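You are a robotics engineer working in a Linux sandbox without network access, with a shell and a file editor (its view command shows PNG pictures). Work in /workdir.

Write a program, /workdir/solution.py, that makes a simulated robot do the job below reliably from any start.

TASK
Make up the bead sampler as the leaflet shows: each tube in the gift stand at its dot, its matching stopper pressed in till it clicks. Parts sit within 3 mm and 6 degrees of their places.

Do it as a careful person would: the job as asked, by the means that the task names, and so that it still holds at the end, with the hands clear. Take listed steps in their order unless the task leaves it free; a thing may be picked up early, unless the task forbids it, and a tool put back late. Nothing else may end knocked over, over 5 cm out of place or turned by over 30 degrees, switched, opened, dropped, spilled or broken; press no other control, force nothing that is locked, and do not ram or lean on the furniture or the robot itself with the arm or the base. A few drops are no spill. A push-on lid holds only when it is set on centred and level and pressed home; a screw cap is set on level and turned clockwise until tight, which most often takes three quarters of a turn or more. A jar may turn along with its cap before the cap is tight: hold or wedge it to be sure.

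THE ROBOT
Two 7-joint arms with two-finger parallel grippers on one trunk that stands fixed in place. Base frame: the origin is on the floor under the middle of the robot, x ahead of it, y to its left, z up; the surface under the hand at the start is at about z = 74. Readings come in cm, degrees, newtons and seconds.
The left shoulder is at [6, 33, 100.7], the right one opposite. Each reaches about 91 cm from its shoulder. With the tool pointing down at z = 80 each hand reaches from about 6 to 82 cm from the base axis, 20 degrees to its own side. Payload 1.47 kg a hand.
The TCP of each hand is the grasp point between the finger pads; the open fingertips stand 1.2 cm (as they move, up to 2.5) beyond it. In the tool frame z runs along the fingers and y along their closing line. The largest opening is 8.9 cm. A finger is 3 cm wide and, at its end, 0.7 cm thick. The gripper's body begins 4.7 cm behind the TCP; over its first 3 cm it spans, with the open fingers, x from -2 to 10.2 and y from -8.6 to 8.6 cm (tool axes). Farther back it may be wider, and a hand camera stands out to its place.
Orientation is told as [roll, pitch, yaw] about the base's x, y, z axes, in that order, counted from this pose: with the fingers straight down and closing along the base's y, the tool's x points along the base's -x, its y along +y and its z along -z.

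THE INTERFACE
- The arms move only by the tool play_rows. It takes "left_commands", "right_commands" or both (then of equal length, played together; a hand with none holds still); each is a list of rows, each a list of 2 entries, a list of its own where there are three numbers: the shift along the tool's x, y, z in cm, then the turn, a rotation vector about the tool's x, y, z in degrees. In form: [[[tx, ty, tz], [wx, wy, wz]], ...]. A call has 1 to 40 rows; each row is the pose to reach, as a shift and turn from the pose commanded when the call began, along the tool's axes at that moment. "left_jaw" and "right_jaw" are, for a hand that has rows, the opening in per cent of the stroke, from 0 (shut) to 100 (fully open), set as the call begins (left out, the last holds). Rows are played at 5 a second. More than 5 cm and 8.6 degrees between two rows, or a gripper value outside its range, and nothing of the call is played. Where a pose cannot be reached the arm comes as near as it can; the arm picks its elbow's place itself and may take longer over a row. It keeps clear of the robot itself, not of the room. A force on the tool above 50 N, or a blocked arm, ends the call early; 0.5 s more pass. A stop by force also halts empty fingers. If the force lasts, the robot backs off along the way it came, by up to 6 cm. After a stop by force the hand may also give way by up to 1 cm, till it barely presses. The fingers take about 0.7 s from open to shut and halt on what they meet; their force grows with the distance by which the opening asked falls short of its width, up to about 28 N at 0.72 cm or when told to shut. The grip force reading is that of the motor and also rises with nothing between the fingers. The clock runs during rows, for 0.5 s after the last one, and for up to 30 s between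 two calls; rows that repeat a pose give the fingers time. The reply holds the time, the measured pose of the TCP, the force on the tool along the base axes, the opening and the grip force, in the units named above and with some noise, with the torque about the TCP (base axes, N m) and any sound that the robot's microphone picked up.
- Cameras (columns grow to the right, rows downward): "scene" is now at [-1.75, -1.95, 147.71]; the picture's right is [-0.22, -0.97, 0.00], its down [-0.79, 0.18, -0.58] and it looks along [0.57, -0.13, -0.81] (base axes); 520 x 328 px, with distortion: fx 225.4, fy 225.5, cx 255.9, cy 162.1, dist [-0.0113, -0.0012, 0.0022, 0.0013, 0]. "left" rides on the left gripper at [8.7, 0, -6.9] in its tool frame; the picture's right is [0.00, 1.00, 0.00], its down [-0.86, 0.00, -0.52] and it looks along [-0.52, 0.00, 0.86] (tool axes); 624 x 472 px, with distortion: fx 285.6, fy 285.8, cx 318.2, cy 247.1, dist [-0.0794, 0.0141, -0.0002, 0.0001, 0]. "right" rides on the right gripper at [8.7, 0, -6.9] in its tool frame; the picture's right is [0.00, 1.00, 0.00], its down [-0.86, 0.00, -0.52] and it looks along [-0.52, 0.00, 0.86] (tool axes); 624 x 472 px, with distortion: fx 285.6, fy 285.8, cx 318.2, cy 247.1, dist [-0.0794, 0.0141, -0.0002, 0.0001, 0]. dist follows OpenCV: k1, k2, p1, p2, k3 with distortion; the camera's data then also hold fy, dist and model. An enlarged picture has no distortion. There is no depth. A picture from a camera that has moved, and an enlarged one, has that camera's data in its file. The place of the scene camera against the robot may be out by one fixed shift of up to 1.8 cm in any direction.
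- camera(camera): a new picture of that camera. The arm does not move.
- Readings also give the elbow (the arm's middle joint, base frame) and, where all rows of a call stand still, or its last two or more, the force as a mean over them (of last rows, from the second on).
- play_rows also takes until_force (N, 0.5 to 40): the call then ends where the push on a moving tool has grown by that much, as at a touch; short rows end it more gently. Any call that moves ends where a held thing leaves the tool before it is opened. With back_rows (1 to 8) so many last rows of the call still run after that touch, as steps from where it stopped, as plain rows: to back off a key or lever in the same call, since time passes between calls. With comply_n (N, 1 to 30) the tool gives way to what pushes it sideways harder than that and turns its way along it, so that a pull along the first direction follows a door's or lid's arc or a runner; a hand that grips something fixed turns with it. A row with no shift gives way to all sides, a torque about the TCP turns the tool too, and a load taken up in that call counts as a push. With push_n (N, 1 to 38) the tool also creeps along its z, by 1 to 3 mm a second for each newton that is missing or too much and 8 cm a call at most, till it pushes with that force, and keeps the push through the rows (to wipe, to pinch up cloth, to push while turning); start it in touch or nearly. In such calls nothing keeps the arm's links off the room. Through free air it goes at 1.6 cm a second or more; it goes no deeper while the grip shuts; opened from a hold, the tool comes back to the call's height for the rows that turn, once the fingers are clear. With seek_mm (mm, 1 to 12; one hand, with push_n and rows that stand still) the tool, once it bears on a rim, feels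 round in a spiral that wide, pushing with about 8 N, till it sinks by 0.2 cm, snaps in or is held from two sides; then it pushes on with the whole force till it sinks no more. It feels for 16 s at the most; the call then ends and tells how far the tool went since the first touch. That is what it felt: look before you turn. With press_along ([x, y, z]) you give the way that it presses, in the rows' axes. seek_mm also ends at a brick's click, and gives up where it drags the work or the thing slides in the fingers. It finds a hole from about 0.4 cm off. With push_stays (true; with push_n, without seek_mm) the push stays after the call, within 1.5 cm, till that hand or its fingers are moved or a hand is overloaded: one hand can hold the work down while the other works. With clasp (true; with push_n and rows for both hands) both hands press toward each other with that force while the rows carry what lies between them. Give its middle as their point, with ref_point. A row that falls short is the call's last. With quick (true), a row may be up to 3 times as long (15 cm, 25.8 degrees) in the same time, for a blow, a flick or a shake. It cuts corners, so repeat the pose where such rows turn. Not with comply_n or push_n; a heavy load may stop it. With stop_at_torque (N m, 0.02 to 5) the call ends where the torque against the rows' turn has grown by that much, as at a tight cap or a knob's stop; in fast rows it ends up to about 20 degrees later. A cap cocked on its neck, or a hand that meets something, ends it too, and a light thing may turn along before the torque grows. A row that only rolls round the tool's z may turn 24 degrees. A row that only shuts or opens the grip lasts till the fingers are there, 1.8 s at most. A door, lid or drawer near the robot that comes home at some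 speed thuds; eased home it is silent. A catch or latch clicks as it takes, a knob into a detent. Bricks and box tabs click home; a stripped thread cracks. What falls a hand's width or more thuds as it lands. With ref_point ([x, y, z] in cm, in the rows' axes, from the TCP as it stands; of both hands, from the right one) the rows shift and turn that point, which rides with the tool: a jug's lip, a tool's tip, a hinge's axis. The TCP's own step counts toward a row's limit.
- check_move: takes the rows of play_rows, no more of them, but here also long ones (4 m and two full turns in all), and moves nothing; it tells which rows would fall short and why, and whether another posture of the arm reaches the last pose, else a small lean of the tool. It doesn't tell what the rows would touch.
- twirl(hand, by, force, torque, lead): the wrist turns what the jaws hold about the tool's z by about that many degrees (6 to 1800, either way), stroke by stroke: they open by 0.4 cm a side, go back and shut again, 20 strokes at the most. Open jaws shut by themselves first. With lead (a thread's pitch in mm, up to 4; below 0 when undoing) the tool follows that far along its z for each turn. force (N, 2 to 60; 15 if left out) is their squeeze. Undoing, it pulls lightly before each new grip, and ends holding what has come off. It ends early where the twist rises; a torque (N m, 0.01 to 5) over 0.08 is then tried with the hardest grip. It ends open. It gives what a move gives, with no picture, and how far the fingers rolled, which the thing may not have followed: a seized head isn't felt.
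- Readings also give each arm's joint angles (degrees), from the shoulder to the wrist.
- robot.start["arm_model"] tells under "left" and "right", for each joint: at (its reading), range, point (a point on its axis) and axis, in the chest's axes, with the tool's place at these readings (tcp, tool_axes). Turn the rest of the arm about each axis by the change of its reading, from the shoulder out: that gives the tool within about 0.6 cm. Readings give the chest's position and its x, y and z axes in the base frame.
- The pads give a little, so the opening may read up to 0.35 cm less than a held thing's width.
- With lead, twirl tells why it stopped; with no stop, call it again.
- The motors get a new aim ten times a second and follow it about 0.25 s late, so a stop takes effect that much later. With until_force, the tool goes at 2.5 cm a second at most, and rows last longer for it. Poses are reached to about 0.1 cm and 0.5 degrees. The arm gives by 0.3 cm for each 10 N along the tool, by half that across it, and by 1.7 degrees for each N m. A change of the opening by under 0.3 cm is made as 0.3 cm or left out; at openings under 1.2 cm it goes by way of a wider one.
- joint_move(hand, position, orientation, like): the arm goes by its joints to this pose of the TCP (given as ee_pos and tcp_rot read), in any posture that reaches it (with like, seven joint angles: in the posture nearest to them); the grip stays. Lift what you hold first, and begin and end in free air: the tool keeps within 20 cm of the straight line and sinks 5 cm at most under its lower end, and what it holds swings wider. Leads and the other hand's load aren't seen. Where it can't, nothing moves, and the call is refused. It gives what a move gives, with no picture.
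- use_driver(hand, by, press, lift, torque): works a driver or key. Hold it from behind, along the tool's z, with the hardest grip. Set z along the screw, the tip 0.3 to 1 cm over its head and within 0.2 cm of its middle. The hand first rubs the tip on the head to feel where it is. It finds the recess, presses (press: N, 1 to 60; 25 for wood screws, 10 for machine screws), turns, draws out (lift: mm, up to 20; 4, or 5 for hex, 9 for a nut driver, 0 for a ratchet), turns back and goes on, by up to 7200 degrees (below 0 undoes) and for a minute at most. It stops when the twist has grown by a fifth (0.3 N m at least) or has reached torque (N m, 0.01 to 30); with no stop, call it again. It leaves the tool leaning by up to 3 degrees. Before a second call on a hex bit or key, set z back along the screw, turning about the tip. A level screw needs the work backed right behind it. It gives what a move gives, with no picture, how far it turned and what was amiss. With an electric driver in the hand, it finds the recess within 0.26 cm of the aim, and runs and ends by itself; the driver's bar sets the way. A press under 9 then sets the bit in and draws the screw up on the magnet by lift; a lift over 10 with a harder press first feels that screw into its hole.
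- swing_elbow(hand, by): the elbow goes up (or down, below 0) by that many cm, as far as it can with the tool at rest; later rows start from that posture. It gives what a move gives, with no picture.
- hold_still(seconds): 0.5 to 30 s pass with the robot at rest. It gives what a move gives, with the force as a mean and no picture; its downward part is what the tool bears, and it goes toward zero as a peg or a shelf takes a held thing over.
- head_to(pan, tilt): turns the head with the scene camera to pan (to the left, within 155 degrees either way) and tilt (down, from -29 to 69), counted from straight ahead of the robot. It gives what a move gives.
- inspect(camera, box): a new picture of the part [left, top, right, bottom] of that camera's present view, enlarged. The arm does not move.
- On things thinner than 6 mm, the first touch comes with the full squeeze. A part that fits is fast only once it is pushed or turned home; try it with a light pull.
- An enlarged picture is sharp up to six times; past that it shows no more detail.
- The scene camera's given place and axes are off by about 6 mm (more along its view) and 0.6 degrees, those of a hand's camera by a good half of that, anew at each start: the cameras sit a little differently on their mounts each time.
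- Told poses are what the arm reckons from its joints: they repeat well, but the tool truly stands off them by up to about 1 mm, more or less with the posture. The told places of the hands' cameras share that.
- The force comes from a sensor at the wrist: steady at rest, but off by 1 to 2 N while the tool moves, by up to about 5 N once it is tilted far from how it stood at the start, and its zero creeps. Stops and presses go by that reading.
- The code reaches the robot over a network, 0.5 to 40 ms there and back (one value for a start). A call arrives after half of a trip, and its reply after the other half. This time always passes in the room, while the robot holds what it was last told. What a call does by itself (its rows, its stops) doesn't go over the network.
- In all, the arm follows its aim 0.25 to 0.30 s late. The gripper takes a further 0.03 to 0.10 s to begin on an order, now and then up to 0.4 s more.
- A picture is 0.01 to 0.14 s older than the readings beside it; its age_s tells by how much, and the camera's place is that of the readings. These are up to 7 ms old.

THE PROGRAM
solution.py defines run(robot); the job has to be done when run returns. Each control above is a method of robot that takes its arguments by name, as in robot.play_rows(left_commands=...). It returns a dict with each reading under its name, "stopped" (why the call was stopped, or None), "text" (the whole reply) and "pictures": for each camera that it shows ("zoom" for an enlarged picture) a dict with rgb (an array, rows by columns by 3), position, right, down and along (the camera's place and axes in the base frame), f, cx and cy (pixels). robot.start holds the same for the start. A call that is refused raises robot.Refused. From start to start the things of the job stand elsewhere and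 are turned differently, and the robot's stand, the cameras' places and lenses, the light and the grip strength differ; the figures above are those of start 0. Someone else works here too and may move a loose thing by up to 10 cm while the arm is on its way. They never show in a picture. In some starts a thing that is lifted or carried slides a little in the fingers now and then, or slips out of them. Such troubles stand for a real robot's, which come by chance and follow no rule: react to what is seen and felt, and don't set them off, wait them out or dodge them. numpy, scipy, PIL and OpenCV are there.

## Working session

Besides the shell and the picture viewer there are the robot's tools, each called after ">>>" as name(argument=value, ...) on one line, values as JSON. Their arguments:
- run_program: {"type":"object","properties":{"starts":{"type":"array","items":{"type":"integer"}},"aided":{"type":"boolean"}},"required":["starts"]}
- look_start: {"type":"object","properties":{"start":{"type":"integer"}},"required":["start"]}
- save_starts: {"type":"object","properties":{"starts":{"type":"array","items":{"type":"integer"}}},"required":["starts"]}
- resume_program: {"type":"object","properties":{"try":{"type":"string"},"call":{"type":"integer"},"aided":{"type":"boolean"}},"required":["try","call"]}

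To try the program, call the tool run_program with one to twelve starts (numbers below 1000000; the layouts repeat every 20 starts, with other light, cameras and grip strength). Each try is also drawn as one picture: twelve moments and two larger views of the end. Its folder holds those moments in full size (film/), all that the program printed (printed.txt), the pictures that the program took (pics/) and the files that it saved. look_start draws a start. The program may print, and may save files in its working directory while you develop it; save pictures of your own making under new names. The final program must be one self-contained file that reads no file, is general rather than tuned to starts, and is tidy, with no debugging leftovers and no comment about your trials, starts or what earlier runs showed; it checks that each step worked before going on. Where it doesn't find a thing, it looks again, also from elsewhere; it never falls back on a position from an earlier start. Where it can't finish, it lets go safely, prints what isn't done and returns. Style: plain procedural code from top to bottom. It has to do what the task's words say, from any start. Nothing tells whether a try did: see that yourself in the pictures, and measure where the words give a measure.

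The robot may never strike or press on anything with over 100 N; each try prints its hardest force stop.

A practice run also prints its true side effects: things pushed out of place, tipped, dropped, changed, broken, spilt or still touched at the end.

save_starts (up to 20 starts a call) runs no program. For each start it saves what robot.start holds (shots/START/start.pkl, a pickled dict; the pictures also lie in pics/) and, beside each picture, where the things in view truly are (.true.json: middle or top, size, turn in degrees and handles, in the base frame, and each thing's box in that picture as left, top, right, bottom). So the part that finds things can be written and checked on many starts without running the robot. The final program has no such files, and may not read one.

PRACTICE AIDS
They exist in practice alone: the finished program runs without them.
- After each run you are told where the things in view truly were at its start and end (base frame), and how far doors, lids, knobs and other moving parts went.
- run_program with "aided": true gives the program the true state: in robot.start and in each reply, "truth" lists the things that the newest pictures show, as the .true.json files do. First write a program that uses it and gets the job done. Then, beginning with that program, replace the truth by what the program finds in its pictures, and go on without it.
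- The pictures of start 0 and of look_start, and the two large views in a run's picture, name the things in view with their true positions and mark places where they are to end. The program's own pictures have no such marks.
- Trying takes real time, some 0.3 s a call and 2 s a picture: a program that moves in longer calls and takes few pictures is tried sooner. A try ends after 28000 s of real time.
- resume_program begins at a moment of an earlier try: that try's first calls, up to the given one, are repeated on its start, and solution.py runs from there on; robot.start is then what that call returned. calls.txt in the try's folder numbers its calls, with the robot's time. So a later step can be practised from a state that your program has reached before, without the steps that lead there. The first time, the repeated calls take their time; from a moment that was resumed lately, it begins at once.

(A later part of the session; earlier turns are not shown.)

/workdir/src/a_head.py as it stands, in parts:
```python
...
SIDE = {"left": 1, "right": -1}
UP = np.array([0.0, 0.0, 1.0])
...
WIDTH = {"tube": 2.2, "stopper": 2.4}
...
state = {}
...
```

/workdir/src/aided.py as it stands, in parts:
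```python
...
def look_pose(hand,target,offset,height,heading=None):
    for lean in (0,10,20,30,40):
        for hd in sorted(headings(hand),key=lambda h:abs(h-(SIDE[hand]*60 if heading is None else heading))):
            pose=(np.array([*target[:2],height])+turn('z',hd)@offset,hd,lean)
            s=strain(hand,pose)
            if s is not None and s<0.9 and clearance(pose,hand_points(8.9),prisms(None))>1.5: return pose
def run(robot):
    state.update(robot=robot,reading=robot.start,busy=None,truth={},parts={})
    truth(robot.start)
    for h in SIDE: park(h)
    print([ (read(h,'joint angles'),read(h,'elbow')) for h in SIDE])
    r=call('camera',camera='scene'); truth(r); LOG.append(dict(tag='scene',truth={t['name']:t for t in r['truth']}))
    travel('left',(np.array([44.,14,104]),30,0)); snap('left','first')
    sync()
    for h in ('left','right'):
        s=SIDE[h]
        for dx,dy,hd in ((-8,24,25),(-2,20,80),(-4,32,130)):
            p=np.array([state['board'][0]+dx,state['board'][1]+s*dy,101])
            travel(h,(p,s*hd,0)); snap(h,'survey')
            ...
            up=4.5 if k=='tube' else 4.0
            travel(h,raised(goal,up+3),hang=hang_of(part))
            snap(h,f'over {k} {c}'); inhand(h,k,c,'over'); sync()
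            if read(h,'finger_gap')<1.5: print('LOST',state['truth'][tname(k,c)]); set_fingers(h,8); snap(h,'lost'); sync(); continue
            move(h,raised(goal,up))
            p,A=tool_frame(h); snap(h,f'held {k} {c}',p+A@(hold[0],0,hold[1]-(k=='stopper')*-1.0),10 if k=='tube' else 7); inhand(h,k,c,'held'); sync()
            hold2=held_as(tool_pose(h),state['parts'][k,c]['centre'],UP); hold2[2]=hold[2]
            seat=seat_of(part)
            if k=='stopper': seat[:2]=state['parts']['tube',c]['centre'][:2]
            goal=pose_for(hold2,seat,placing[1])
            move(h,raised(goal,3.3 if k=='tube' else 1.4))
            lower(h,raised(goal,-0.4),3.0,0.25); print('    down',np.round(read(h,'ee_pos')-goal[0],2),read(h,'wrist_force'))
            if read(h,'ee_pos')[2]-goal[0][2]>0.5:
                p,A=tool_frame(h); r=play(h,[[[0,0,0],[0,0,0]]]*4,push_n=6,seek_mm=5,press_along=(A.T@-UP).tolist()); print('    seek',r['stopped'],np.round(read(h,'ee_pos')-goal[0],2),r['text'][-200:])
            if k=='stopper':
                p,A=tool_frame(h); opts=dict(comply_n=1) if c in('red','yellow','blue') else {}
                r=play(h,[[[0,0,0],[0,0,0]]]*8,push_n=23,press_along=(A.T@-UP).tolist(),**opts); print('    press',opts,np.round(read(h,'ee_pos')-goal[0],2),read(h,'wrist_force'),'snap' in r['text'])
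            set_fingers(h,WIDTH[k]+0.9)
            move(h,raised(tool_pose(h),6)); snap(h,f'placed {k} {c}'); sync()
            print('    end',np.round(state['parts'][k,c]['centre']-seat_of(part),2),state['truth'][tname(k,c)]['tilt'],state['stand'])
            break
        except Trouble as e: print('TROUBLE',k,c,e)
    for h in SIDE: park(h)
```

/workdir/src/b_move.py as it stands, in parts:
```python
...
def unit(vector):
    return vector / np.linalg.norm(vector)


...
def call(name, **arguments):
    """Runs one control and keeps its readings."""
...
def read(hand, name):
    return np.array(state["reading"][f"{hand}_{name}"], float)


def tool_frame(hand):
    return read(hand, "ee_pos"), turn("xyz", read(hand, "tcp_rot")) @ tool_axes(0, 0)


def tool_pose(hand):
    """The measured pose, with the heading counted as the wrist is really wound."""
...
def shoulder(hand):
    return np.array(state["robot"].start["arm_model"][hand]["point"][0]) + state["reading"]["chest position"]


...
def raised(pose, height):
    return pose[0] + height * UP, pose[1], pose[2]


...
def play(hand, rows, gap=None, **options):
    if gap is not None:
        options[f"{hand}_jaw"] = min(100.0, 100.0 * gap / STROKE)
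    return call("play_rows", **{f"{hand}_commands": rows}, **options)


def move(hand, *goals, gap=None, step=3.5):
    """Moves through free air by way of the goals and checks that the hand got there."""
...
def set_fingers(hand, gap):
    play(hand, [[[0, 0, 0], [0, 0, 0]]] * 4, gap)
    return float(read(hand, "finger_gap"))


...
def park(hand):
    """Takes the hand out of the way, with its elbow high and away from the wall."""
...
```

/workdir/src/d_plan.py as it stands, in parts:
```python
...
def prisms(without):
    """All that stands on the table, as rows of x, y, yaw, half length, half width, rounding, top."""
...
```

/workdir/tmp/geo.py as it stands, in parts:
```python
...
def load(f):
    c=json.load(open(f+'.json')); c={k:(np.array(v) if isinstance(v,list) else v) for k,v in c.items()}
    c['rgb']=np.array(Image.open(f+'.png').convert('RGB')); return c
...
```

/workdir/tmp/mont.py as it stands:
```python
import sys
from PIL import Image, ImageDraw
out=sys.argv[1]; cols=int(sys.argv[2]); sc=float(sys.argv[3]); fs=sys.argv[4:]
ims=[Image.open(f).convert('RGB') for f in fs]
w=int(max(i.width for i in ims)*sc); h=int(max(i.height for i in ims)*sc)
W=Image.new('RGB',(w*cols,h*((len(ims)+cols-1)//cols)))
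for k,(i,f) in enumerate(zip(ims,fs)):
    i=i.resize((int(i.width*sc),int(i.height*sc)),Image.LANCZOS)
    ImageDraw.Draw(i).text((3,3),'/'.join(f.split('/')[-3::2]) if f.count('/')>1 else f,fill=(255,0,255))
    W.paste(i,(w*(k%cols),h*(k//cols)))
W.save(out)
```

View /workdir/runs/008_start7/film.png

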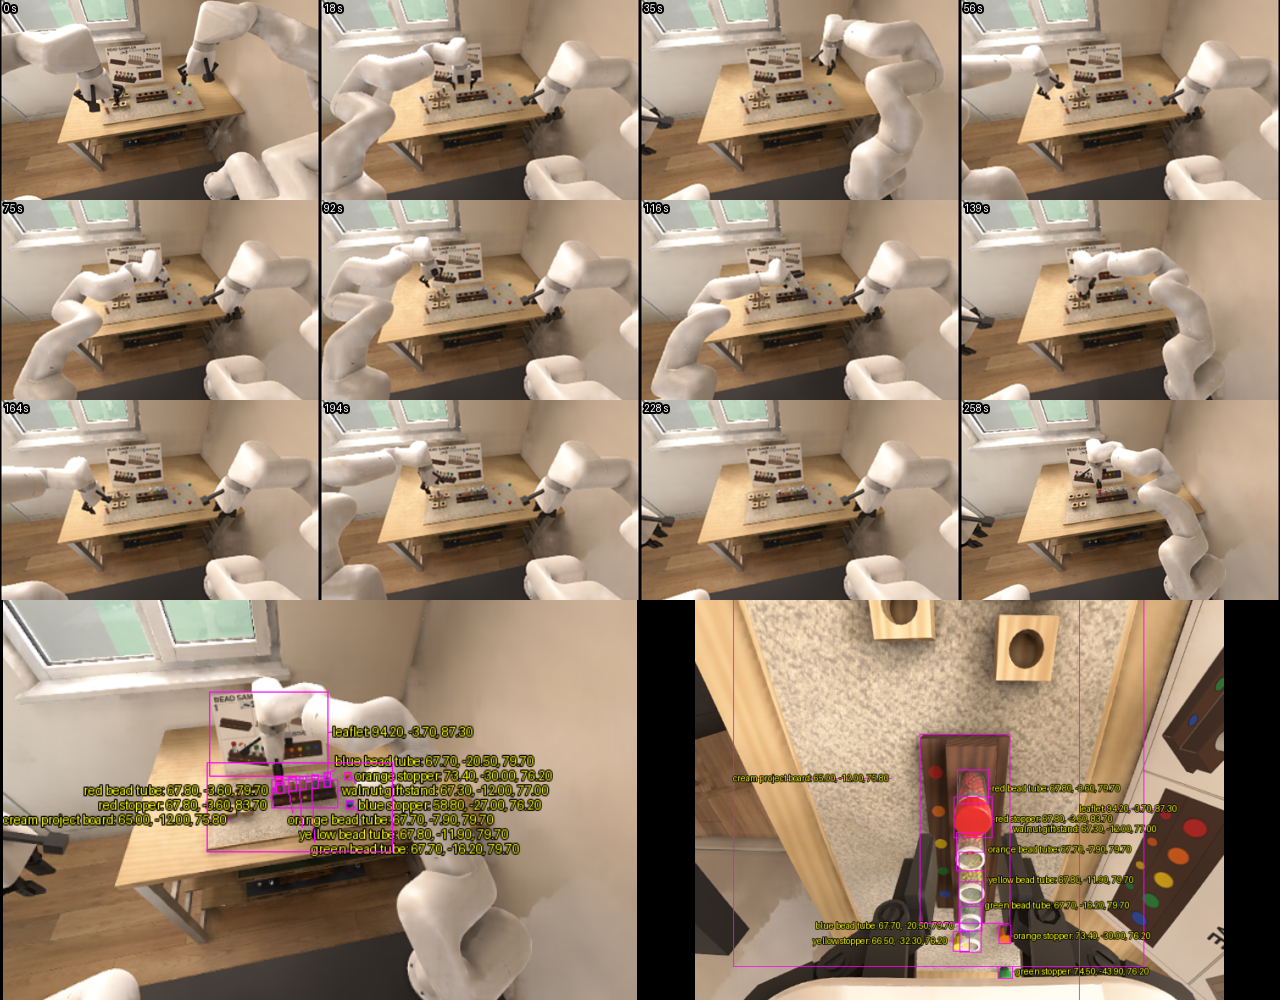

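```bash
cd /workdir; python3 - <<'E'
s=open('src/aided.py').read()
s=s.replace("""            set_fingers(h,WIDTH[k]+0.9)
            move(h,raised(tool_pose(h),6));""","""            if k=='stopper':
                call('hold_still',seconds=0.5); print('    still',np.round(read(h,'ee_pos')-goal[0],2),read(h,'wrist_force'))
                play(h,[[[0,0,0],[0,0,0]]]*3); print('    zero rows',np.round(read(h,'ee_pos')-goal[0],2),read(h,'wrist_force'))
            set_fingers(h,WIDTH[k]+0.9)
            if k=='stopper': print('    open',np.round(read(h,'ee_pos')-goal[0],2),read(h,'wrist_force'))
            try: move(h,raised(tool_pose(h),6))
            except Trouble: print('    short',np.round(read(h,'ee_pos')-goal[0],2),tool_pose(h),state['reading']['text'][:300].replace(chr(10),'|'))
            if 1:""")
s=s.replace("opts=dict(comply_n=1) if c in('red','yellow','blue') else {}","opts=dict(comply_n=1) if c in('red','yellow') else {}")
s=s.replace("prisms(None))>1.5: return pose","prisms(None))>1.0: return pose\n    return look_pose(hand,target+np.r_[unit(shoulder(hand)[:2]-target[:2]),0],offset,height+0.5)")
open('src/aided.py','w').write(s)
E
cat src/a_head.py src/b_move.py src/d_plan.py src/aided.py > solution.py; python3 -c "import solution"
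```

```text
(no output)
```

>>> run_program(starts=[7], aided=true)

```text
start 7: the program ran to its end; ended at 396 s after 262 calls; force stops 0; side effects: none; picture: runs/009_start7/film.png
truly, at the start (base frame, cm): red bead tube middle [71.5, 11.5, 79.2], turned -90.0 degrees; orange bead tube middle [58.2, 18.8, 78.9], turned 6.0 degrees; yellow bead tube middle [60.1, 5.1, 78.9], turned -71.0 degrees; green bead tube middle [74.7, 7.7, 78.9], turned 166.0 degrees; blue bead tube middle [69.8, 23.3, 77.7], turned 110.0 degrees; red stopper middle [56.4, -37.3, 76.2], turned 35.0 degrees; orange stopper middle [73.4, -30.0, 76.2], turned -94.0 degrees; yellow stopper middle [66.5, -32.3, 76.2], turned 84.0 degrees; green stopper middle [74.5, -43.9, 76.2], turned 116.0 degrees; blue stopper middle [58.8, -27.0, 76.2], turned -170.0 degrees
truly, at the end (base frame, cm): red bead tube middle [67.9, -3.6, 79.7], turned -135.0 degrees; orange bead tube middle [67.9, -7.8, 79.7], turned 22.0 degrees; yellow bead tube middle [68.0, -12.0, 79.7], turned -57.0 degrees; green bead tube middle [67.9, -16.1, 79.7], turned 150.0 degrees; blue bead tube middle [67.9, -20.3, 79.7], turned 124.0 degrees; red stopper middle [67.9, -3.6, 83.7], turned 35.0 degrees; orange stopper middle [67.9, -7.8, 83.7], turned -108.0 degrees; yellow stopper middle [68.0, -12.0, 83.7], turned 83.0 degrees; green stopper middle [67.9, -16.1, 83.7], turned -153.0 degrees; blue stopper middle [67.9, -20.3, 83.7], turned 175.0 degrees
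3.  -1.1 22.6]
    open [-0.01  0.12 -0.04] [-0.3 -0.3  0. ]
    short [-0.3  -0.03  4.1 ] (array([ 67.6 , -12.21,  89.9 ]), np.float64(-90.09860364656429), np.float64(0.10000974852951898)) time: 322.0|left_ee_pos: [30.01, 42.0, 103.98]|left_tcp_rot: [0.1, -0.2, 90.0]|left_wrist_force: [0.4, -0.5, -0.2]|left_ft_torque: [0.09, 0.06, -0.02]|left_finger_gap: 3.11|left_finger_force: 0.1|left_joint angles: [-17.8, -44.7, -1.7, 141.8, -1.4, 82.9, -108.9]|left_elbow: [-10.12, 28.0, 125.2]|rig
    end [0.1  0.   0.05] 0 [ 67.4 -12.    0. ]
stopper green t 333.0 right [ 74.3 -43.9  78.4] [-180.    5.] [-90.   5.] plan 1.3s
    grip in hand [0.02 0.05 2.15] tilt 0 lean 5.0 gap 2.34 27.8
    over in hand [-0.07  0.04  2.14] tilt 0 lean 5.1 gap 2.34 28.7
    held in hand [-0.01  0.08  2.18] tilt 0 lean 5.0 gap 2.34 28.3
    down [0.05 0.01 0.12] [-0.5 -0.3  1. ]
    press {} [ 0.39  0.18 -0.04] [-7.6 -1.7 23.7] True
    still [ 0.38  0.2  -0.04] [-6.5 -1.8 23.1]
    zero rows [ 0.38  0.21 -0.04] [-6.4 -1.3 23.1]
    open [ 0.25  0.15 -0.01] [-0.3 -0.2  0.2]
    short [0.13 0.07 4.23] (array([ 67.93, -16.31,  90.05]), np.float64(-89.9), np.float64(5.200000000000001)) time: 362.1|left_ee_pos: [30.04, 41.97, 103.98]|left_tcp_rot: [0.1, -0.2, 90.0]|left_wrist_force: [0.5, -0.4, 0.3]|left_ft_torque: [0.07, 0.07, -0.02]|left_finger_gap: 3.11|left_finger_force: 0.0|left_joint angles: [-17.8, -44.7, -1.7, 141.8, -1.4, 82.9, -108.9]|left_elbow: [-10.12, 28.0, 125.2]|rig
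    end [0.1  0.   0.05] 0 [ 67.4 -12.    0. ]
stopper blue t 366.6 right [ 58.8 -27.   78.4] [-75.   0.] [-90.   0.] plan 1.0s
    grip in hand [0.04 0.01 2.06] tilt 0 lean 0.2 gap 2.42 28.0
    over in hand [0.06 0.03 2.11] tilt 0 lean 0.0 gap 2.42 28.1
    held in hand [0.04 0.07 2.11] tilt 1 lean 0.0 gap 2.42 27.8
    down [ 0.06 -0.01  0.15] [-0.5 -0.4  0.9]
    press {} [0.24 0.15 0.01] [-6.9 -1.1 22.4] True
    still [0.26 0.15 0.01] [-6.7 -1.2 22. ]
    zero rows [0.27 0.16 0.  ] [-6.4 -1.1 22.1]
    open [0.19 0.14 0.01] [-0.3 -0.1  0.2]
    short [0.   0.04 4.27] (array([ 67.9 , -20.51,  90.03]), np.float64(-89.79947640308521), np.float64(0.3000004569183583)) time: 390.3|left_ee_pos: [30.02, 41.97, 103.98]|left_tcp_rot: [0.1, -0.2, 90.0]|left_wrist_force: [0.7, -0.7, 0.1]|left_ft_torque: [0.11, 0.1, -0.02]|left_finger_gap: 3.11|left_finger_force: 0.0|left_joint angles: [-17.8, -44.7, -1.8, 141.8, -1.4, 82.9, -108.8]|left_elbow: [-10.12, 28.0, 125.2]|righ
    end [0.1  0.1  0.05] 0 [ 67.4 -12.    0. ]
```

```bash
cd /workdir; d=$(ls -d runs/* | tail -1); grep -A12 'stopper red t' $d/printed.txt | cut -c1-500
```

```text
stopper red t 232.8 right [ 56.4 -37.3  78.4] [-90.   0.] [-90.   0.] plan 1.6s
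    grip in hand [-0.09  0.09  2.13] tilt 0 lean 0.1 gap 2.42 27.8
    over in hand [-0.06  0.01  2.12] tilt 0 lean 0.0 gap 2.42 27.9
    held in hand [-0.02 -0.    2.21] tilt 1 lean 0.4 gap 2.42 27.7
    down [0.04 0.05 0.09] [-0.6 -0.2  0.9]
    press {'comply_n': 1} [ 0.12  0.15 -0.1 ] [-3.3 -1.3 22.5] True
    still [ 0.12  0.15 -0.1 ] [-3.5 -1.2 22.4]
    zero rows [ 0.12  0.15 -0.1 ] [-3.4 -1.3 22.6]
    open [ 0.04  0.1  -0.07] [-0.4 -0.2  0.2]
    short [-0.19 -0.05  3.97] (array([67.61, -3.64, 89.83]), np.float64(-90.00733180853449), np.float64(-0.30008957816815407)) time: 259.6|left_ee_pos: [30.05, 41.97, 104.0]|left_tcp_rot: [0.1, -0.2, 90.0]|left_wrist_force: [0.2, -0.8, -0.1]|left_ft_torque: [0.12, 0.03, -0.01]|left_finger_gap: 3.11|left_finger_force: 0.0|left_joint angles: [-17.9, -44.7, -1.6, 141.8, -1.3, 82.9, -108.9]|left_elbow: [-10.1, 27.9, 125.2]|righ
    end [ 0.2  -0.    0.05] 0 [ 67.3 -12.    0. ]
stopper orange t 268.3 right [ 73.4 -30.   78.4] [-75.   0.] [-90.   0.] plan 1.5s
    grip in hand [0.04 0.   2.11] tilt 0 lean 0.2 gap 2.42 27.6
```

```bash
cd /workdir; ls . src runs; python3 - <<'E'
s=open('src/aided.py').read()
a=s.index("            if k=='stopper':\n                call('hold_still'"); b=s.index("            if 1:")
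s=s[:a]+"""            if k=='stopper' and c in ('red','yellow','blue'):
                for i in range(2):
                    p,A=tool_frame(h); play(h,[[(A.T@UP*0.4).tolist(),[0,0,0]]]*2); print('    back',np.round(read(h,'ee_pos')-goal[0],2),read(h,'wrist_force'))
                    if read(h,'wrist_force')[2]<3: break
            set_fingers(h,WIDTH[k]+0.9)
            p0=tool_pose(h)
            for i in range(2):
                try: move(h,raised(p0,6)); break
                except Trouble: print('    short',np.round(read(h,'ee_pos')-p0[0],2))
"""+s[b:]
s=s.replace("opts=dict(comply_n=1) if c in('red','yellow') else {}","opts=dict(comply_n=1)")
s=s.replace("    for h in SIDE: park(h)\n    print([ (read","    for h in SIDE: park(h)\n    0 and print([ (read")
s=s.rstrip()+"\n    print(' '*3000)\n"
open('src/aided.py','w').write(s)
E
cat src/a_head.py src/b_move.py src/d_plan.py src/aided.py > solution.py; python3 -c "import solution"; tail -22 src/aided.py
```

```text
.:
lib0.py
pics
runs
shots
solution.py
src
start0
tmp

runs:
002_start1
004_start19
005_start19
006_start1
007_start1
008_start7
009_start7

src:
a_head.py
aided.py
b_move.py
d_plan.py
            move(h,raised(goal,3.3 if k=='tube' else 1.4))
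            lower(h,raised(goal,-0.4),3.0,0.25); print('    down',np.round(read(h,'ee_pos')-goal[0],2),read(h,'wrist_force'))
            if read(h,'ee_pos')[2]-goal[0][2]>0.5:
                p,A=tool_frame(h); r=play(h,[[[0,0,0],[0,0,0]]]*4,push_n=6,seek_mm=5,press_along=(A.T@-UP).tolist()); print('    seek',r['stopped'],np.round(read(h,'ee_pos')-goal[0],2),r['text'][-200:])
            if k=='stopper':
                p,A=tool_frame(h); opts=dict(comply_n=1)
                r=play(h,[[[0,0,0],[0,0,0]]]*8,push_n=23,press_along=(A.T@-UP).tolist(),**opts); print('    press',opts,np.round(read(h,'ee_pos')-goal[0],2),read(h,'wrist_force'),'snap' in r['text'])
            if k=='stopper' and c in ('red','yellow','blue'):
                for i in range(2):
                    p,A=tool_frame(h); play(h,[[(A.T@UP*0.4).tolist(),[0,0,0]]]*2); print('    back',np.round(read(h,'ee_pos')-goal[0],2),read(h,'wrist_force'))
                    if read(h,'wrist_force')[2]<3: break
            set_fingers(h,WIDTH[k]+0.9)
            p0=tool_pose(h)
            for i in range(2):
                try: move(h,raised(p0,6)); break
                except Trouble: print('    short',np.round(read(h,'ee_pos')-p0[0],2))
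            if 1: snap(h,f'placed {k} {c}'); sync()
            print('    end',np.round(state['parts'][k,c]['centre']-seat_of(part),2),state['truth'][tname(k,c)]['tilt'],state['stand'])
            break
        except Trouble as e: print('TROUBLE',k,c,e)
    for h in SIDE: park(h)
    print(' '*3000)
```

>>> run_program(starts=[0,22,3,25,8,10,34,18], aided=true)

```text
start 0: the program ran to its end; ended at 357 s after 264 calls; force stops 0; side effects: none; picture: runs/010_start0/film.png
truly, at the start (base frame, cm): red bead tube middle [53.0, 12.7, 78.9], turned 47.0 degrees; orange bead tube middle [49.6, 21.9, 78.9], turned 4.0 degrees; yellow bead tube middle [42.6, 8.9, 78.9], turned -55.0 degrees; green bead tube middle [56.5, 6.0, 79.2], turned -90.0 degrees; blue bead tube middle [58.2, 20.8, 78.9], turned -30.0 degrees; red stopper middle [42.6, -36.7, 76.2], turned -99.0 degrees; orange stopper middle [60.0, -23.1, 76.2], turned 119.0 degrees; yellow stopper middle [50.5, -32.3, 76.2], turned 127.0 degrees; green stopper middle [58.6, -37.5, 76.2], turned -156.0 degrees; blue stopper middle [44.2, -25.3, 76.2], turned -36.0 degrees; walnut gift stand middle [52.5, -12.0, 77.0], turned -90.0 degrees; cream project board middle [50.0, -12.0, 75.8], turned -90.0 degrees; leaflet middle [77.6, -20.4, 87.3], turned -90.0 degrees
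truly, at the end (base frame, cm): red bead tube middle [53.0, -3.6, 79.7], turned 77.0 degrees; orange bead tube middle [53.0, -7.8, 79.7], turned 18.0 degrees; yellow bead tube middle [52.9, -12.0, 79.7], turned -25.0 degrees; green bead tube middle [53.0, -16.2, 79.7], turned -60.0 degrees; blue bead tube middle [52.9, -20.4, 79.7], turned 0.0 degrees; red stopper middle [53.0, -3.6, 83.7], turned -99.0 degrees; orange stopper middle [53.0, -7.8, 83.7], turned 59.0 degrees; yellow stopper middle [52.9, -12.0, 83.7], turned 126.0 degrees; green stopper middle [53.0, -16.2, 83.7], turned -158.0 degrees; blue stopper middle [52.9, -20.4, 83.7], turned -50.0 degrees; walnut gift stand middle [52.5, -12.0, 77.0], turned -90.0 degrees; cream project board middle [50.0, -12.0, 75.8], turned -90.0 degrees

start 22: the program ran to its end; ended at 363 s after 266 calls; force stops 0; side effects: none; picture: runs/010_start22/film.png
truly, at the start (base frame, cm): red bead tube middle [61.5, 21.5, 79.2], turned -90.0 degrees; orange bead tube middle [51.8, 31.8, 78.9], turned 110.0 degrees; yellow bead tube middle [47.4, 22.1, 78.9], turned 116.0 degrees; green bead tube middle [58.2, 16.3, 78.9], turned 28.0 degrees; blue bead tube middle [65.1, 30.4, 78.9], turned -132.0 degrees; red stopper middle [48.8, -27.0, 76.2], turned -157.0 degrees; orange stopper middle [64.7, -10.1, 76.2], turned -128.0 degrees; yellow stopper middle [56.0, -23.5, 76.2], turned 86.0 degrees; green stopper middle [65.0, -28.3, 76.2], turned -52.0 degrees; blue stopper middle [46.7, -19.9, 76.2], turned -69.0 degrees; walnut gift stand middle [57.5, -2.0, 77.0], turned -90.0 degrees; cream project board middle [55.0, -2.0, 75.8], turned -90.0 degrees; leaflet middle [86.5, -5.5, 87.3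], turned -84.0 degrees
truly, at the end (base frame, cm): red bead tube middle [57.9, 6.4, 79.7], turned -75.0 degrees; orange bead tube middle [58.0, 2.2, 79.7], turned 110.0 degrees; yellow bead tube middle [58.0, -2.0, 79.7], turned 132.0 degrees; green bead tube middle [58.0, -6.2, 79.7], turned 43.0 degrees; blue bead tube middle [58.0, -10.4, 79.7], turned -134.0 degrees; red stopper middle [57.9, 6.4, 83.7], turned -172.0 degrees; orange stopper middle [58.0, 2.2, 83.7], turned 154.0 degrees; yellow stopper middle [58.0, -2.0, 83.7], turned 70.0 degrees; green stopper middle [58.0, -6.2, 83.7], turned -52.0 degrees; blue stopper middle [58.0, -10.4, 83.7], turned -84.0 degrees

start 3: the program ran to its end; ended at 346 s after 252 calls; force stops 0; side effects: none; picture: runs/010_start3/film.png
truly, at the start (base frame, cm): red bead tube middle [51.5, 21.5, 79.2], turned -90.0 degrees; orange bead tube middle [33.8, 26.8, 78.9], turned 175.0 degrees; yellow bead tube middle [32.5, 21.0, 78.9], turned 11.0 degrees; green bead tube middle [51.5, 16.0, 79.2], turned -90.0 degrees; blue bead tube middle [53.8, 30.3, 78.9], turned -100.0 degrees; red stopper middle [34.4, -27.7, 76.2], turned 0.0 degrees; orange stopper middle [51.0, -20.0, 76.2], turned -90.0 degrees; yellow stopper middle [47.0, -25.0, 76.2], turned -90.0 degrees; green stopper middle [49.1, -33.5, 76.2], turned -80.0 degrees; blue stopper middle [37.4, -12.5, 76.2], turned 79.0 degrees; walnut gift stand middle [47.5, -2.0, 77.0], turned -90.0 degrees; cream project board middle [45.0, -2.0, 75.8], turned -90.0 degrees; leaflet middle [71.8, -13.5, 87.3], turned -89.0 degrees
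truly, at the end (base frame, cm): red bead tube middle [47.9, 6.4, 79.7], turned -74.0 degrees; orange bead tube middle [47.9, 2.2, 79.7], turned -169.0 degrees; yellow bead tube middle [47.8, -2.0, 79.7], turned 42.0 degrees; green bead tube middle [47.9, -6.2, 79.7], turned -60.0 degrees; blue bead tube middle [47.9, -10.4, 79.7], turned -100.0 degrees; red stopper middle [47.9, 6.4, 83.7], turned -14.0 degrees; orange stopper middle [47.9, 2.2, 83.7], turned -105.0 degrees; yellow stopper middle [47.8, -2.0, 83.7], turned -105.0 degrees; green stopper middle [47.9, -6.2, 83.7], turned -80.0 degrees; blue stopper middle [47.9, -10.4, 83.7], turned 49.0 degrees

start 25: the program ran to its end; ended at 341 s after 252 calls; force stops 0; side effects: none; picture: runs/010_start25/film.png
truly, at the start (base frame, cm): red bead tube middle [51.5, 16.5, 79.2], turned -90.0 degrees; orange bead tube middle [35.2, 21.6, 78.9], turned 57.0 degrees; yellow bead tube middle [37.9, 8.6, 78.9], turned -81.0 degrees; green bead tube middle [51.5, 11.0, 79.2], turned -90.0 degrees; blue bead tube middle [51.5, 22.0, 79.2], turned -90.0 degrees; red stopper middle [34.6, -36.1, 76.2], turned 162.0 degrees; orange stopper middle [48.3, -24.2, 76.2], turned 35.0 degrees; yellow stopper middle [46.0, -29.8, 76.2], turned 149.0 degrees; green stopper middle [54.2, -31.8, 76.2], turned 44.0 degrees; blue stopper middle [44.1, -25.4, 76.2], turned -90.0 degrees; walnut gift stand middle [47.5, -7.0, 77.0], turned -90.0 degrees; cream project board middle [45.0, -7.0, 75.8], turned -90.0 degrees; leaflet middle [74.5, -14.5, 87.3], turned -82.0 degrees
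truly, at the end (base frame, cm): red bead tube middle [47.8, 1.4, 79.7], turned -74.0 degrees; orange bead tube middle [47.9, -2.7, 79.7], turned 87.0 degrees; yellow bead tube middle [47.8, -7.0, 79.7], turned -36.0 degrees; green bead tube middle [47.9, -11.2, 79.7], turned -60.0 degrees; blue bead tube middle [47.8, -15.4, 79.7], turned -75.0 degrees; red stopper middle [47.8, 1.4, 83.7], turned 152.0 degrees; orange stopper middle [47.9, -2.7, 83.7], turned 81.0 degrees; yellow stopper middle [47.8, -7.0, 83.7], turned 150.0 degrees; green stopper middle [47.9, -11.2, 83.7], turned 45.0 degrees; blue stopper middle [47.8, -15.4, 83.7], turned -105.0 degrees; walnut gift stand middle [47.4, -7.0, 77.0], turned -90.0 degrees; cream project board middle [45.0, -7.0, 75.8], turned -90.0 degrees

start 8: the program ran to its end; ended at 350 s after 254 calls; force stops 0; side effects: none; picture: runs/010_start8/film.png
truly, at the start (base frame, cm): red bead tube middle [61.5, 26.5, 79.2], turned -90.0 degrees; orange bead tube middle [53.0, 29.2, 79.2], turned -90.0 degrees; yellow bead tube middle [45.5, 25.1, 78.9], turned 90.0 degrees; green bead tube middle [61.5, 21.0, 79.2], turned -90.0 degrees; blue bead tube middle [61.5, 32.0, 79.2], turned -90.0 degrees; red stopper middle [49.3, -29.3, 76.2], turned 31.0 degrees; orange stopper middle [55.4, -13.6, 76.2], turned -59.0 degrees; yellow stopper middle [57.0, -20.0, 76.2], turned -90.0 degrees; green stopper middle [59.9, -34.4, 75.0], turned -16.0 degrees; blue stopper middle [48.6, -16.1, 76.2], turned -173.0 degrees; walnut gift stand middle [57.5, 3.0, 77.0], turned -90.0 degrees; cream project board middle [55.0, 3.0, 75.8], turned -90.0 degrees
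truly, at the end (base frame, cm): red bead tube middle [57.9, 11.4, 79.7], turned -76.0 degrees; orange bead tube middle [57.9, 7.2, 79.7], turned -90.0 degrees; yellow bead tube middle [57.9, 3.0, 79.7], turned 105.0 degrees; green bead tube middle [57.9, -1.2, 79.7], turned -75.0 degrees; blue bead tube middle [57.9, -5.4, 79.7], turned -90.0 degrees; red stopper middle [57.9, 11.4, 83.7], turned 31.0 degrees; orange stopper middle [57.9, 7.2, 83.7], turned -74.0 degrees; yellow stopper middle [57.9, 3.0, 83.7], turned -104.0 degrees; green stopper middle [57.9, -1.2, 83.7], turned -17.0 degrees; blue stopper middle [57.9, -5.4, 83.7], turned 156.0 degrees

start 10: the program ran to its end; ended at 394 s after 267 calls; force stops 0; side effects: none; picture: runs/010_start10/film.png
truly, at the start (base frame, cm): red bead tube middle [69.6, 21.6, 78.9], turned 130.0 degrees; orange bead tube middle [57.1, 25.6, 78.9], turned 101.0 degrees; yellow bead tube middle [61.3, 11.8, 78.9], turned -11.0 degrees; green bead tube middle [69.8, 16.4, 78.9], turned 75.0 degrees; blue bead tube middle [65.6, 28.3, 77.7], turned 141.0 degrees; red stopper middle [60.1, -39.1, 76.2], turned -163.0 degrees; orange stopper middle [69.3, -26.1, 76.2], turned 66.0 degrees; yellow stopper middle [62.0, -30.0, 76.2], turned -90.0 degrees; green stopper middle [69.6, -32.6, 76.2], turned -73.0 degrees; blue stopper middle [51.4, -20.6, 76.2], turned 87.0 degrees; walnut gift stand middle [62.5, -7.0, 77.0], turned -90.0 degrees; cream project board middle [60.0, -7.0, 75.8], turned -90.0 degrees
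truly, at the end (base frame, cm): red bead tube middle [62.6, 2.0, 79.7], turned 132.0 degrees; orange bead tube middle [62.7, -2.1, 79.7], turned 107.0 degrees; yellow bead tube middle [62.8, -6.4, 79.7], turned 20.0 degrees; green bead tube middle [62.9, -10.5, 79.7], turned 76.0 degrees; blue bead tube middle [63.1, -14.8, 79.7], turned 172.0 degrees; red stopper middle [62.6, 2.0, 83.7], turned -163.0 degrees; orange stopper middle [62.7, -2.1, 83.7], turned 50.0 degrees; yellow stopper middle [62.8, -6.4, 83.7], turned -90.0 degrees; green stopper middle [62.9, -10.5, 83.7], turned -73.0 degrees; blue stopper middle [63.1, -14.8, 83.7], turned 85.0 degrees

start 34: the program ran to its end; ended at 351 s after 254 calls; force stops 0; side effects: none; picture: runs/010_start34/film.png
truly, at the start (base frame, cm): red bead tube middle [64.8, 23.0, 78.9], turned -89.0 degrees; orange bead tube middle [52.9, 28.4, 78.9], turned 105.0 degrees; yellow bead tube middle [44.2, 21.1, 78.9], turned -32.0 degrees; green bead tube middle [61.5, 16.0, 79.2], turned -90.0 degrees; blue bead tube middle [61.0, 31.2, 78.9], turned 89.0 degrees; red stopper middle [55.3, -31.1, 76.2], turned 8.0 degrees; orange stopper middle [64.0, -13.3, 76.2], turned -94.0 degrees; yellow stopper middle [57.6, -22.4, 76.2], turned -49.0 degrees; green stopper middle [62.2, -27.7, 76.2], turned -93.0 degrees; blue stopper middle [50.6, -11.3, 76.2], turned 107.0 degrees; walnut gift stand middle [57.5, -2.0, 77.0], turned -90.0 degrees; cream project board middle [55.0, -2.0, 75.8], turned -90.0 degrees
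truly, at the end (base frame, cm): red bead tube middle [58.0, 6.4, 79.7], turned -74.0 degrees; orange bead tube middle [58.0, 2.2, 79.7], turned 120.0 degrees; yellow bead tube middle [58.0, -2.0, 79.7], turned -13.0 degrees; green bead tube middle [58.0, -6.2, 79.7], turned -76.0 degrees; blue bead tube middle [57.9, -10.4, 79.7], turned 88.0 degrees; red stopper middle [58.0, 6.4, 83.7], turned 8.0 degrees; orange stopper middle [58.0, 2.2, 83.7], turned -170.0 degrees; yellow stopper middle [58.0, -2.0, 83.7], turned -62.0 degrees; green stopper middle [58.0, -6.2, 83.7], turned -108.0 degrees; blue stopper middle [57.9, -10.4, 83.7], turned -163.0 degrees

start 18: the program ran to its end; ended at 346 s after 253 calls; force stops 0; side effects: none; picture: runs/010_start18/film.png
truly, at the start (base frame, cm): red bead tube middle [56.5, 26.5, 79.2], turned -90.0 degrees; orange bead tube middle [40.6, 26.9, 78.9], turned 97.0 degrees; yellow bead tube middle [42.2, 19.3, 78.9], turned 143.0 degrees; green bead tube middle [56.5, 21.0, 79.2], turned -90.0 degrees; blue bead tube middle [56.5, 32.0, 79.2], turned -90.0 degrees; red stopper middle [41.2, -26.5, 76.2], turned -149.0 degrees; orange stopper middle [48.5, -19.1, 76.2], turned -116.0 degrees; yellow stopper middle [54.5, -20.9, 76.2], turned -106.0 degrees; green stopper middle [57.9, -25.3, 76.2], turned -74.0 degrees; blue stopper middle [36.4, -13.1, 76.2], turned -133.0 degrees; walnut gift stand middle [52.5, 3.0, 77.0], turned -90.0 degrees; cream project board middle [50.0, 3.0, 75.8], turned -90.0 degrees; leaflet middle [78.5, 15.5, 87.3], turned -90.0 degrees
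truly, at the end (base frame, cm): red bead tube middle [53.0, 11.4, 79.7], turned -75.0 degrees; orange bead tube middle [53.0, 7.3, 79.7], turned 111.0 degrees; yellow bead tube middle [53.0, 3.0, 79.7], turned 173.0 degrees; green bead tube middle [53.1, -1.2, 79.7], turned -76.0 degrees; blue bead tube middle [53.0, -5.4, 79.7], turned -90.0 degrees; red stopper middle [53.0, 11.4, 83.7], turned -165.0 degrees; orange stopper middle [53.0, 7.3, 83.7], turned -133.0 degrees; yellow stopper middle [53.0, 3.0, 83.7], turned -120.0 degrees; green stopper middle [53.1, -1.2, 83.7], turned -89.0 degrees; blue stopper middle [53.0, -5.4, 83.7], turned -163.0 degrees
```

```bash
cd /workdir; grep -E 'MOVED|LOST|TROUBLE|touch|seek|missed|no plan|False' runs/010_*/printed.txt | cut -c1-330; grep -A9 -E 'stopper (red|orange) t' runs/010_start0/printed.txt | grep -E 'press|back|short|down'; python3 - <<'E'
import glob,re,numpy as np
for f in sorted(glob.glob('runs/010_*/printed.txt')):
    for l in open(f):
        if ' t ' in l and 'plan' in l: name=l.strip()[:95]
        m=re.search(r'(grip|over|held) in hand \[(.*?)\] tilt (\d+)',l)
        if m:
            v=np.array(m[2].split(),float)
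            if m[1]=='grip': g=v
            if m[1]=='held' and (np.linalg.norm(v-g)>0.2 or int(m[3])>1): print(f[9:16],name,g,v,m[3])
E
grep -A5 -E '^tube' runs/010_start10/printed.txt | grep -E 'tube|down|end'
```

```text
runs/010_start0/printed.txt:missed
runs/010_start10/printed.txt:    seek None [-0.04  0.63 -0.01] t tool went since the first touch: [-0.06, 0.63, -0.03]
runs/010_start10/printed.txt:missed
runs/010_start22/printed.txt:TROUBLE stopper orange the right hand was stopped in row 5 (right hand): the held thing left the tool; the commanded pose is now the measured one
    down [ 0.01 -0.01  0.12] [ 0.1 -0.1  0.5]
    press {'comply_n': 1} [ 0.25  0.08 -0.06] [-1.8 -1.6 22. ] True
    back [ 0.12  0.04 -0.05] [-1.  -0.4 16.3]
    back [ 0.08  0.02 -0.05] [ 0.5  0.4 10. ]
    down [0.11 0.05 0.18] [-0.3 -0.3  0.9]
    press {'comply_n': 1} [0.13 0.1  0.01] [-2.7 -1.2 23.3] True
    short [-0.33 -0.18  4.42]
start10 tube red t 180.3 left [69.6 21.6 82.5] [90.  0.] [90.  0.] plan 1.5s [0.08 0.   3.5 ] [0.2  0.04 3.35] 3
start22 stopper orange t 246.6 right [ 64.9 -10.2  78.4] [-15.   0.] [-90.   0.] plan 1.4s [ 0.1  -0.01  2.11] [0.1  0.02 2.15] 3
start25 stopper red t 198.8 right [ 34.6 -36.1  78.4] [-90.   0.] [-90.   0.] plan 0.9s [-0.02 -0.08  2.05] [ 0.02 -0.11  2.11] 2
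start34 tube yellow t 113.4 left [44.2 21.1 82.5] [75.  0.] [90.  0.] plan 2.0s [-0.   -0.04  3.56] [-0.03 -0.01  3.79] 0
tube blue t 61.5 left [65.6 28.6 81.3] [90. 15.] [120.  15.] plan 3.2s
    down [0.04 0.02 0.03] [-0.3  0.   0.6]
    end [ 0.1   0.   -0.05] 0 [62.5 -7.   0. ]
tube green t 93.9 left [69.7 16.6 82.5] [105.  10.] [105.  10.] plan 2.6s
    down [ 0.04 -0.01 -0.02] [ 0.1 -0.1  0.3]
    end [ 0.1  -0.1  -0.05] 0 [62.5 -7.   0. ]
tube yellow t 123.9 left [61.3 11.9 82.5] [75.  5.] [105.   5.] plan 3.4s
    down [-0.01 -0.02 -0.02] [ 0.2 -0.2  0.5]
    end [ 0.    0.   -0.05] 0 [62.4 -7.   0. ]
tube orange t 152.9 left [57.1 25.6 82.5] [75.  0.] [90.  0.] plan 2.1s
    down [ 0.04 -0.03  0.  ] [0.1 0.2 0. ]
    end [ 0.    0.   -0.05] 0 [62.4 -7.   0. ]
tube red t 180.3 left [69.6 21.6 82.5] [90.  0.] [90.  0.] plan 1.5s
    down [0.   0.07 2.49] [-0.2  0.9  0.1]
```

```bash
cd /workdir; grep -B2 -A3 missed runs/010_start0/printed.txt runs/010_start10/printed.txt | cut -c20-200;  grep -B2 -A4 TROUBLE runs/010_start22/printed.txt | cut -c1-150
cat > tmp/ds.py <<'E'
import glob,pickle,os,sys
sys.path.insert(0,'/workdir/tmp')
from geo import load
def items(run):
    L=pickle.load(open(run+'/log.pkl','rb')); fs=sorted(f[:-4] for f in glob.glob(run+'/pics/*.png') if not os.path.basename(f).startswith('000_'))
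    assert len(L)<=len(fs)<=len(L)+1,(len(L),len(fs))
    for l,f in zip(L,fs): l['file']=f
    return L
RUNS=['/workdir/runs/009_start7']+sorted(glob.glob('/workdir/runs/010_*'))
def pick(tag,runs=RUNS): return [l for r in runs for l in items(r) if l['tag'].startswith(tag)]
E
cd tmp; python3 -c "
from ds import *
import subprocess
L=pick('held tube'); fs=[l['file']+'.png' for l in L]
subprocess.run(['python3','mont.py','a.png','6','0.5']+fs[0:45:2][:24])
L=pick('look tube'); fs=[l['file']+'.png' for l in L]
subprocess.run(['python3','mont.py','b.png','6','0.5']+fs[1:90:4][:24])
"
```

```text
nted.txt-stopper green t 287.5 right [ 58.6 -37.5  78.4] [-90.   0.] [-90.   0.] plan 1.0s
nted.txt-    grip in hand [ 5.4  -7.18  2.31] tilt 0 lean 0.2 gap 0.0 22.9
nted.txt:missed
nted.txt-stopper green t 303.3 right [ 51.4 -32.1  78.4] [-90.   0.] [-90.   0.] plan 1.0s
nted.txt-    grip in hand [0.05 0.04 2.08] tilt 0 lean -0.3 gap 2.39 28.1
nted.txt-    over in hand [ 0.08 -0.03  2.15] tilt 0 lean -0.3 gap 2.39 28.3

inted.txt-stopper orange t 264.1 right [ 69.3 -26.1  78.4] [-75.   0.] [-90.   0.] plan 0.9s
inted.txt-    grip in hand [ 5.   -1.66  2.26] tilt 0 lean -0.1 gap 0.0 20.6
inted.txt:missed
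inted.txt-stopper orange t 279.8 right [ 66.4 -21.7  78.4] [-75.   0.] [-90.   0.] plan 0.9s
inted.txt-    grip in hand [-0.06  0.02  2.14] tilt 1 lean 0.0 gap 2.4 26.9
inted.txt-    over in hand [-0.07 -0.04  2.17] tilt 1 lean -0.0 gap 2.4 26.7
stopper orange t 230.5 right [ 64.7 -10.1  78.4] [-15.   0.] [-90.   0.] plan 1.3s
    grip in hand [ 0.05 -0.01  2.13] tilt 0 lean 0.0 gap 2.37 27.8
TROUBLE stopper orange the right hand was stopped in row 5 (right hand): the held thing left the tool; the commanded pose is now the measured one
stopper orange t 246.6 right [ 64.9 -10.2  78.4] [-15.   0.] [-90.   0.] plan 1.4s
    grip in hand [ 0.1  -0.01  2.11] tilt 3 lean -0.4 gap 2.4 28.0
    over in hand [0.11 0.03 2.08] tilt 3 lean -0.2 gap 2.4 28.1
    held in hand [0.1  0.02 2.15] tilt 3 lean -0.4 gap 2.4 28.0
```

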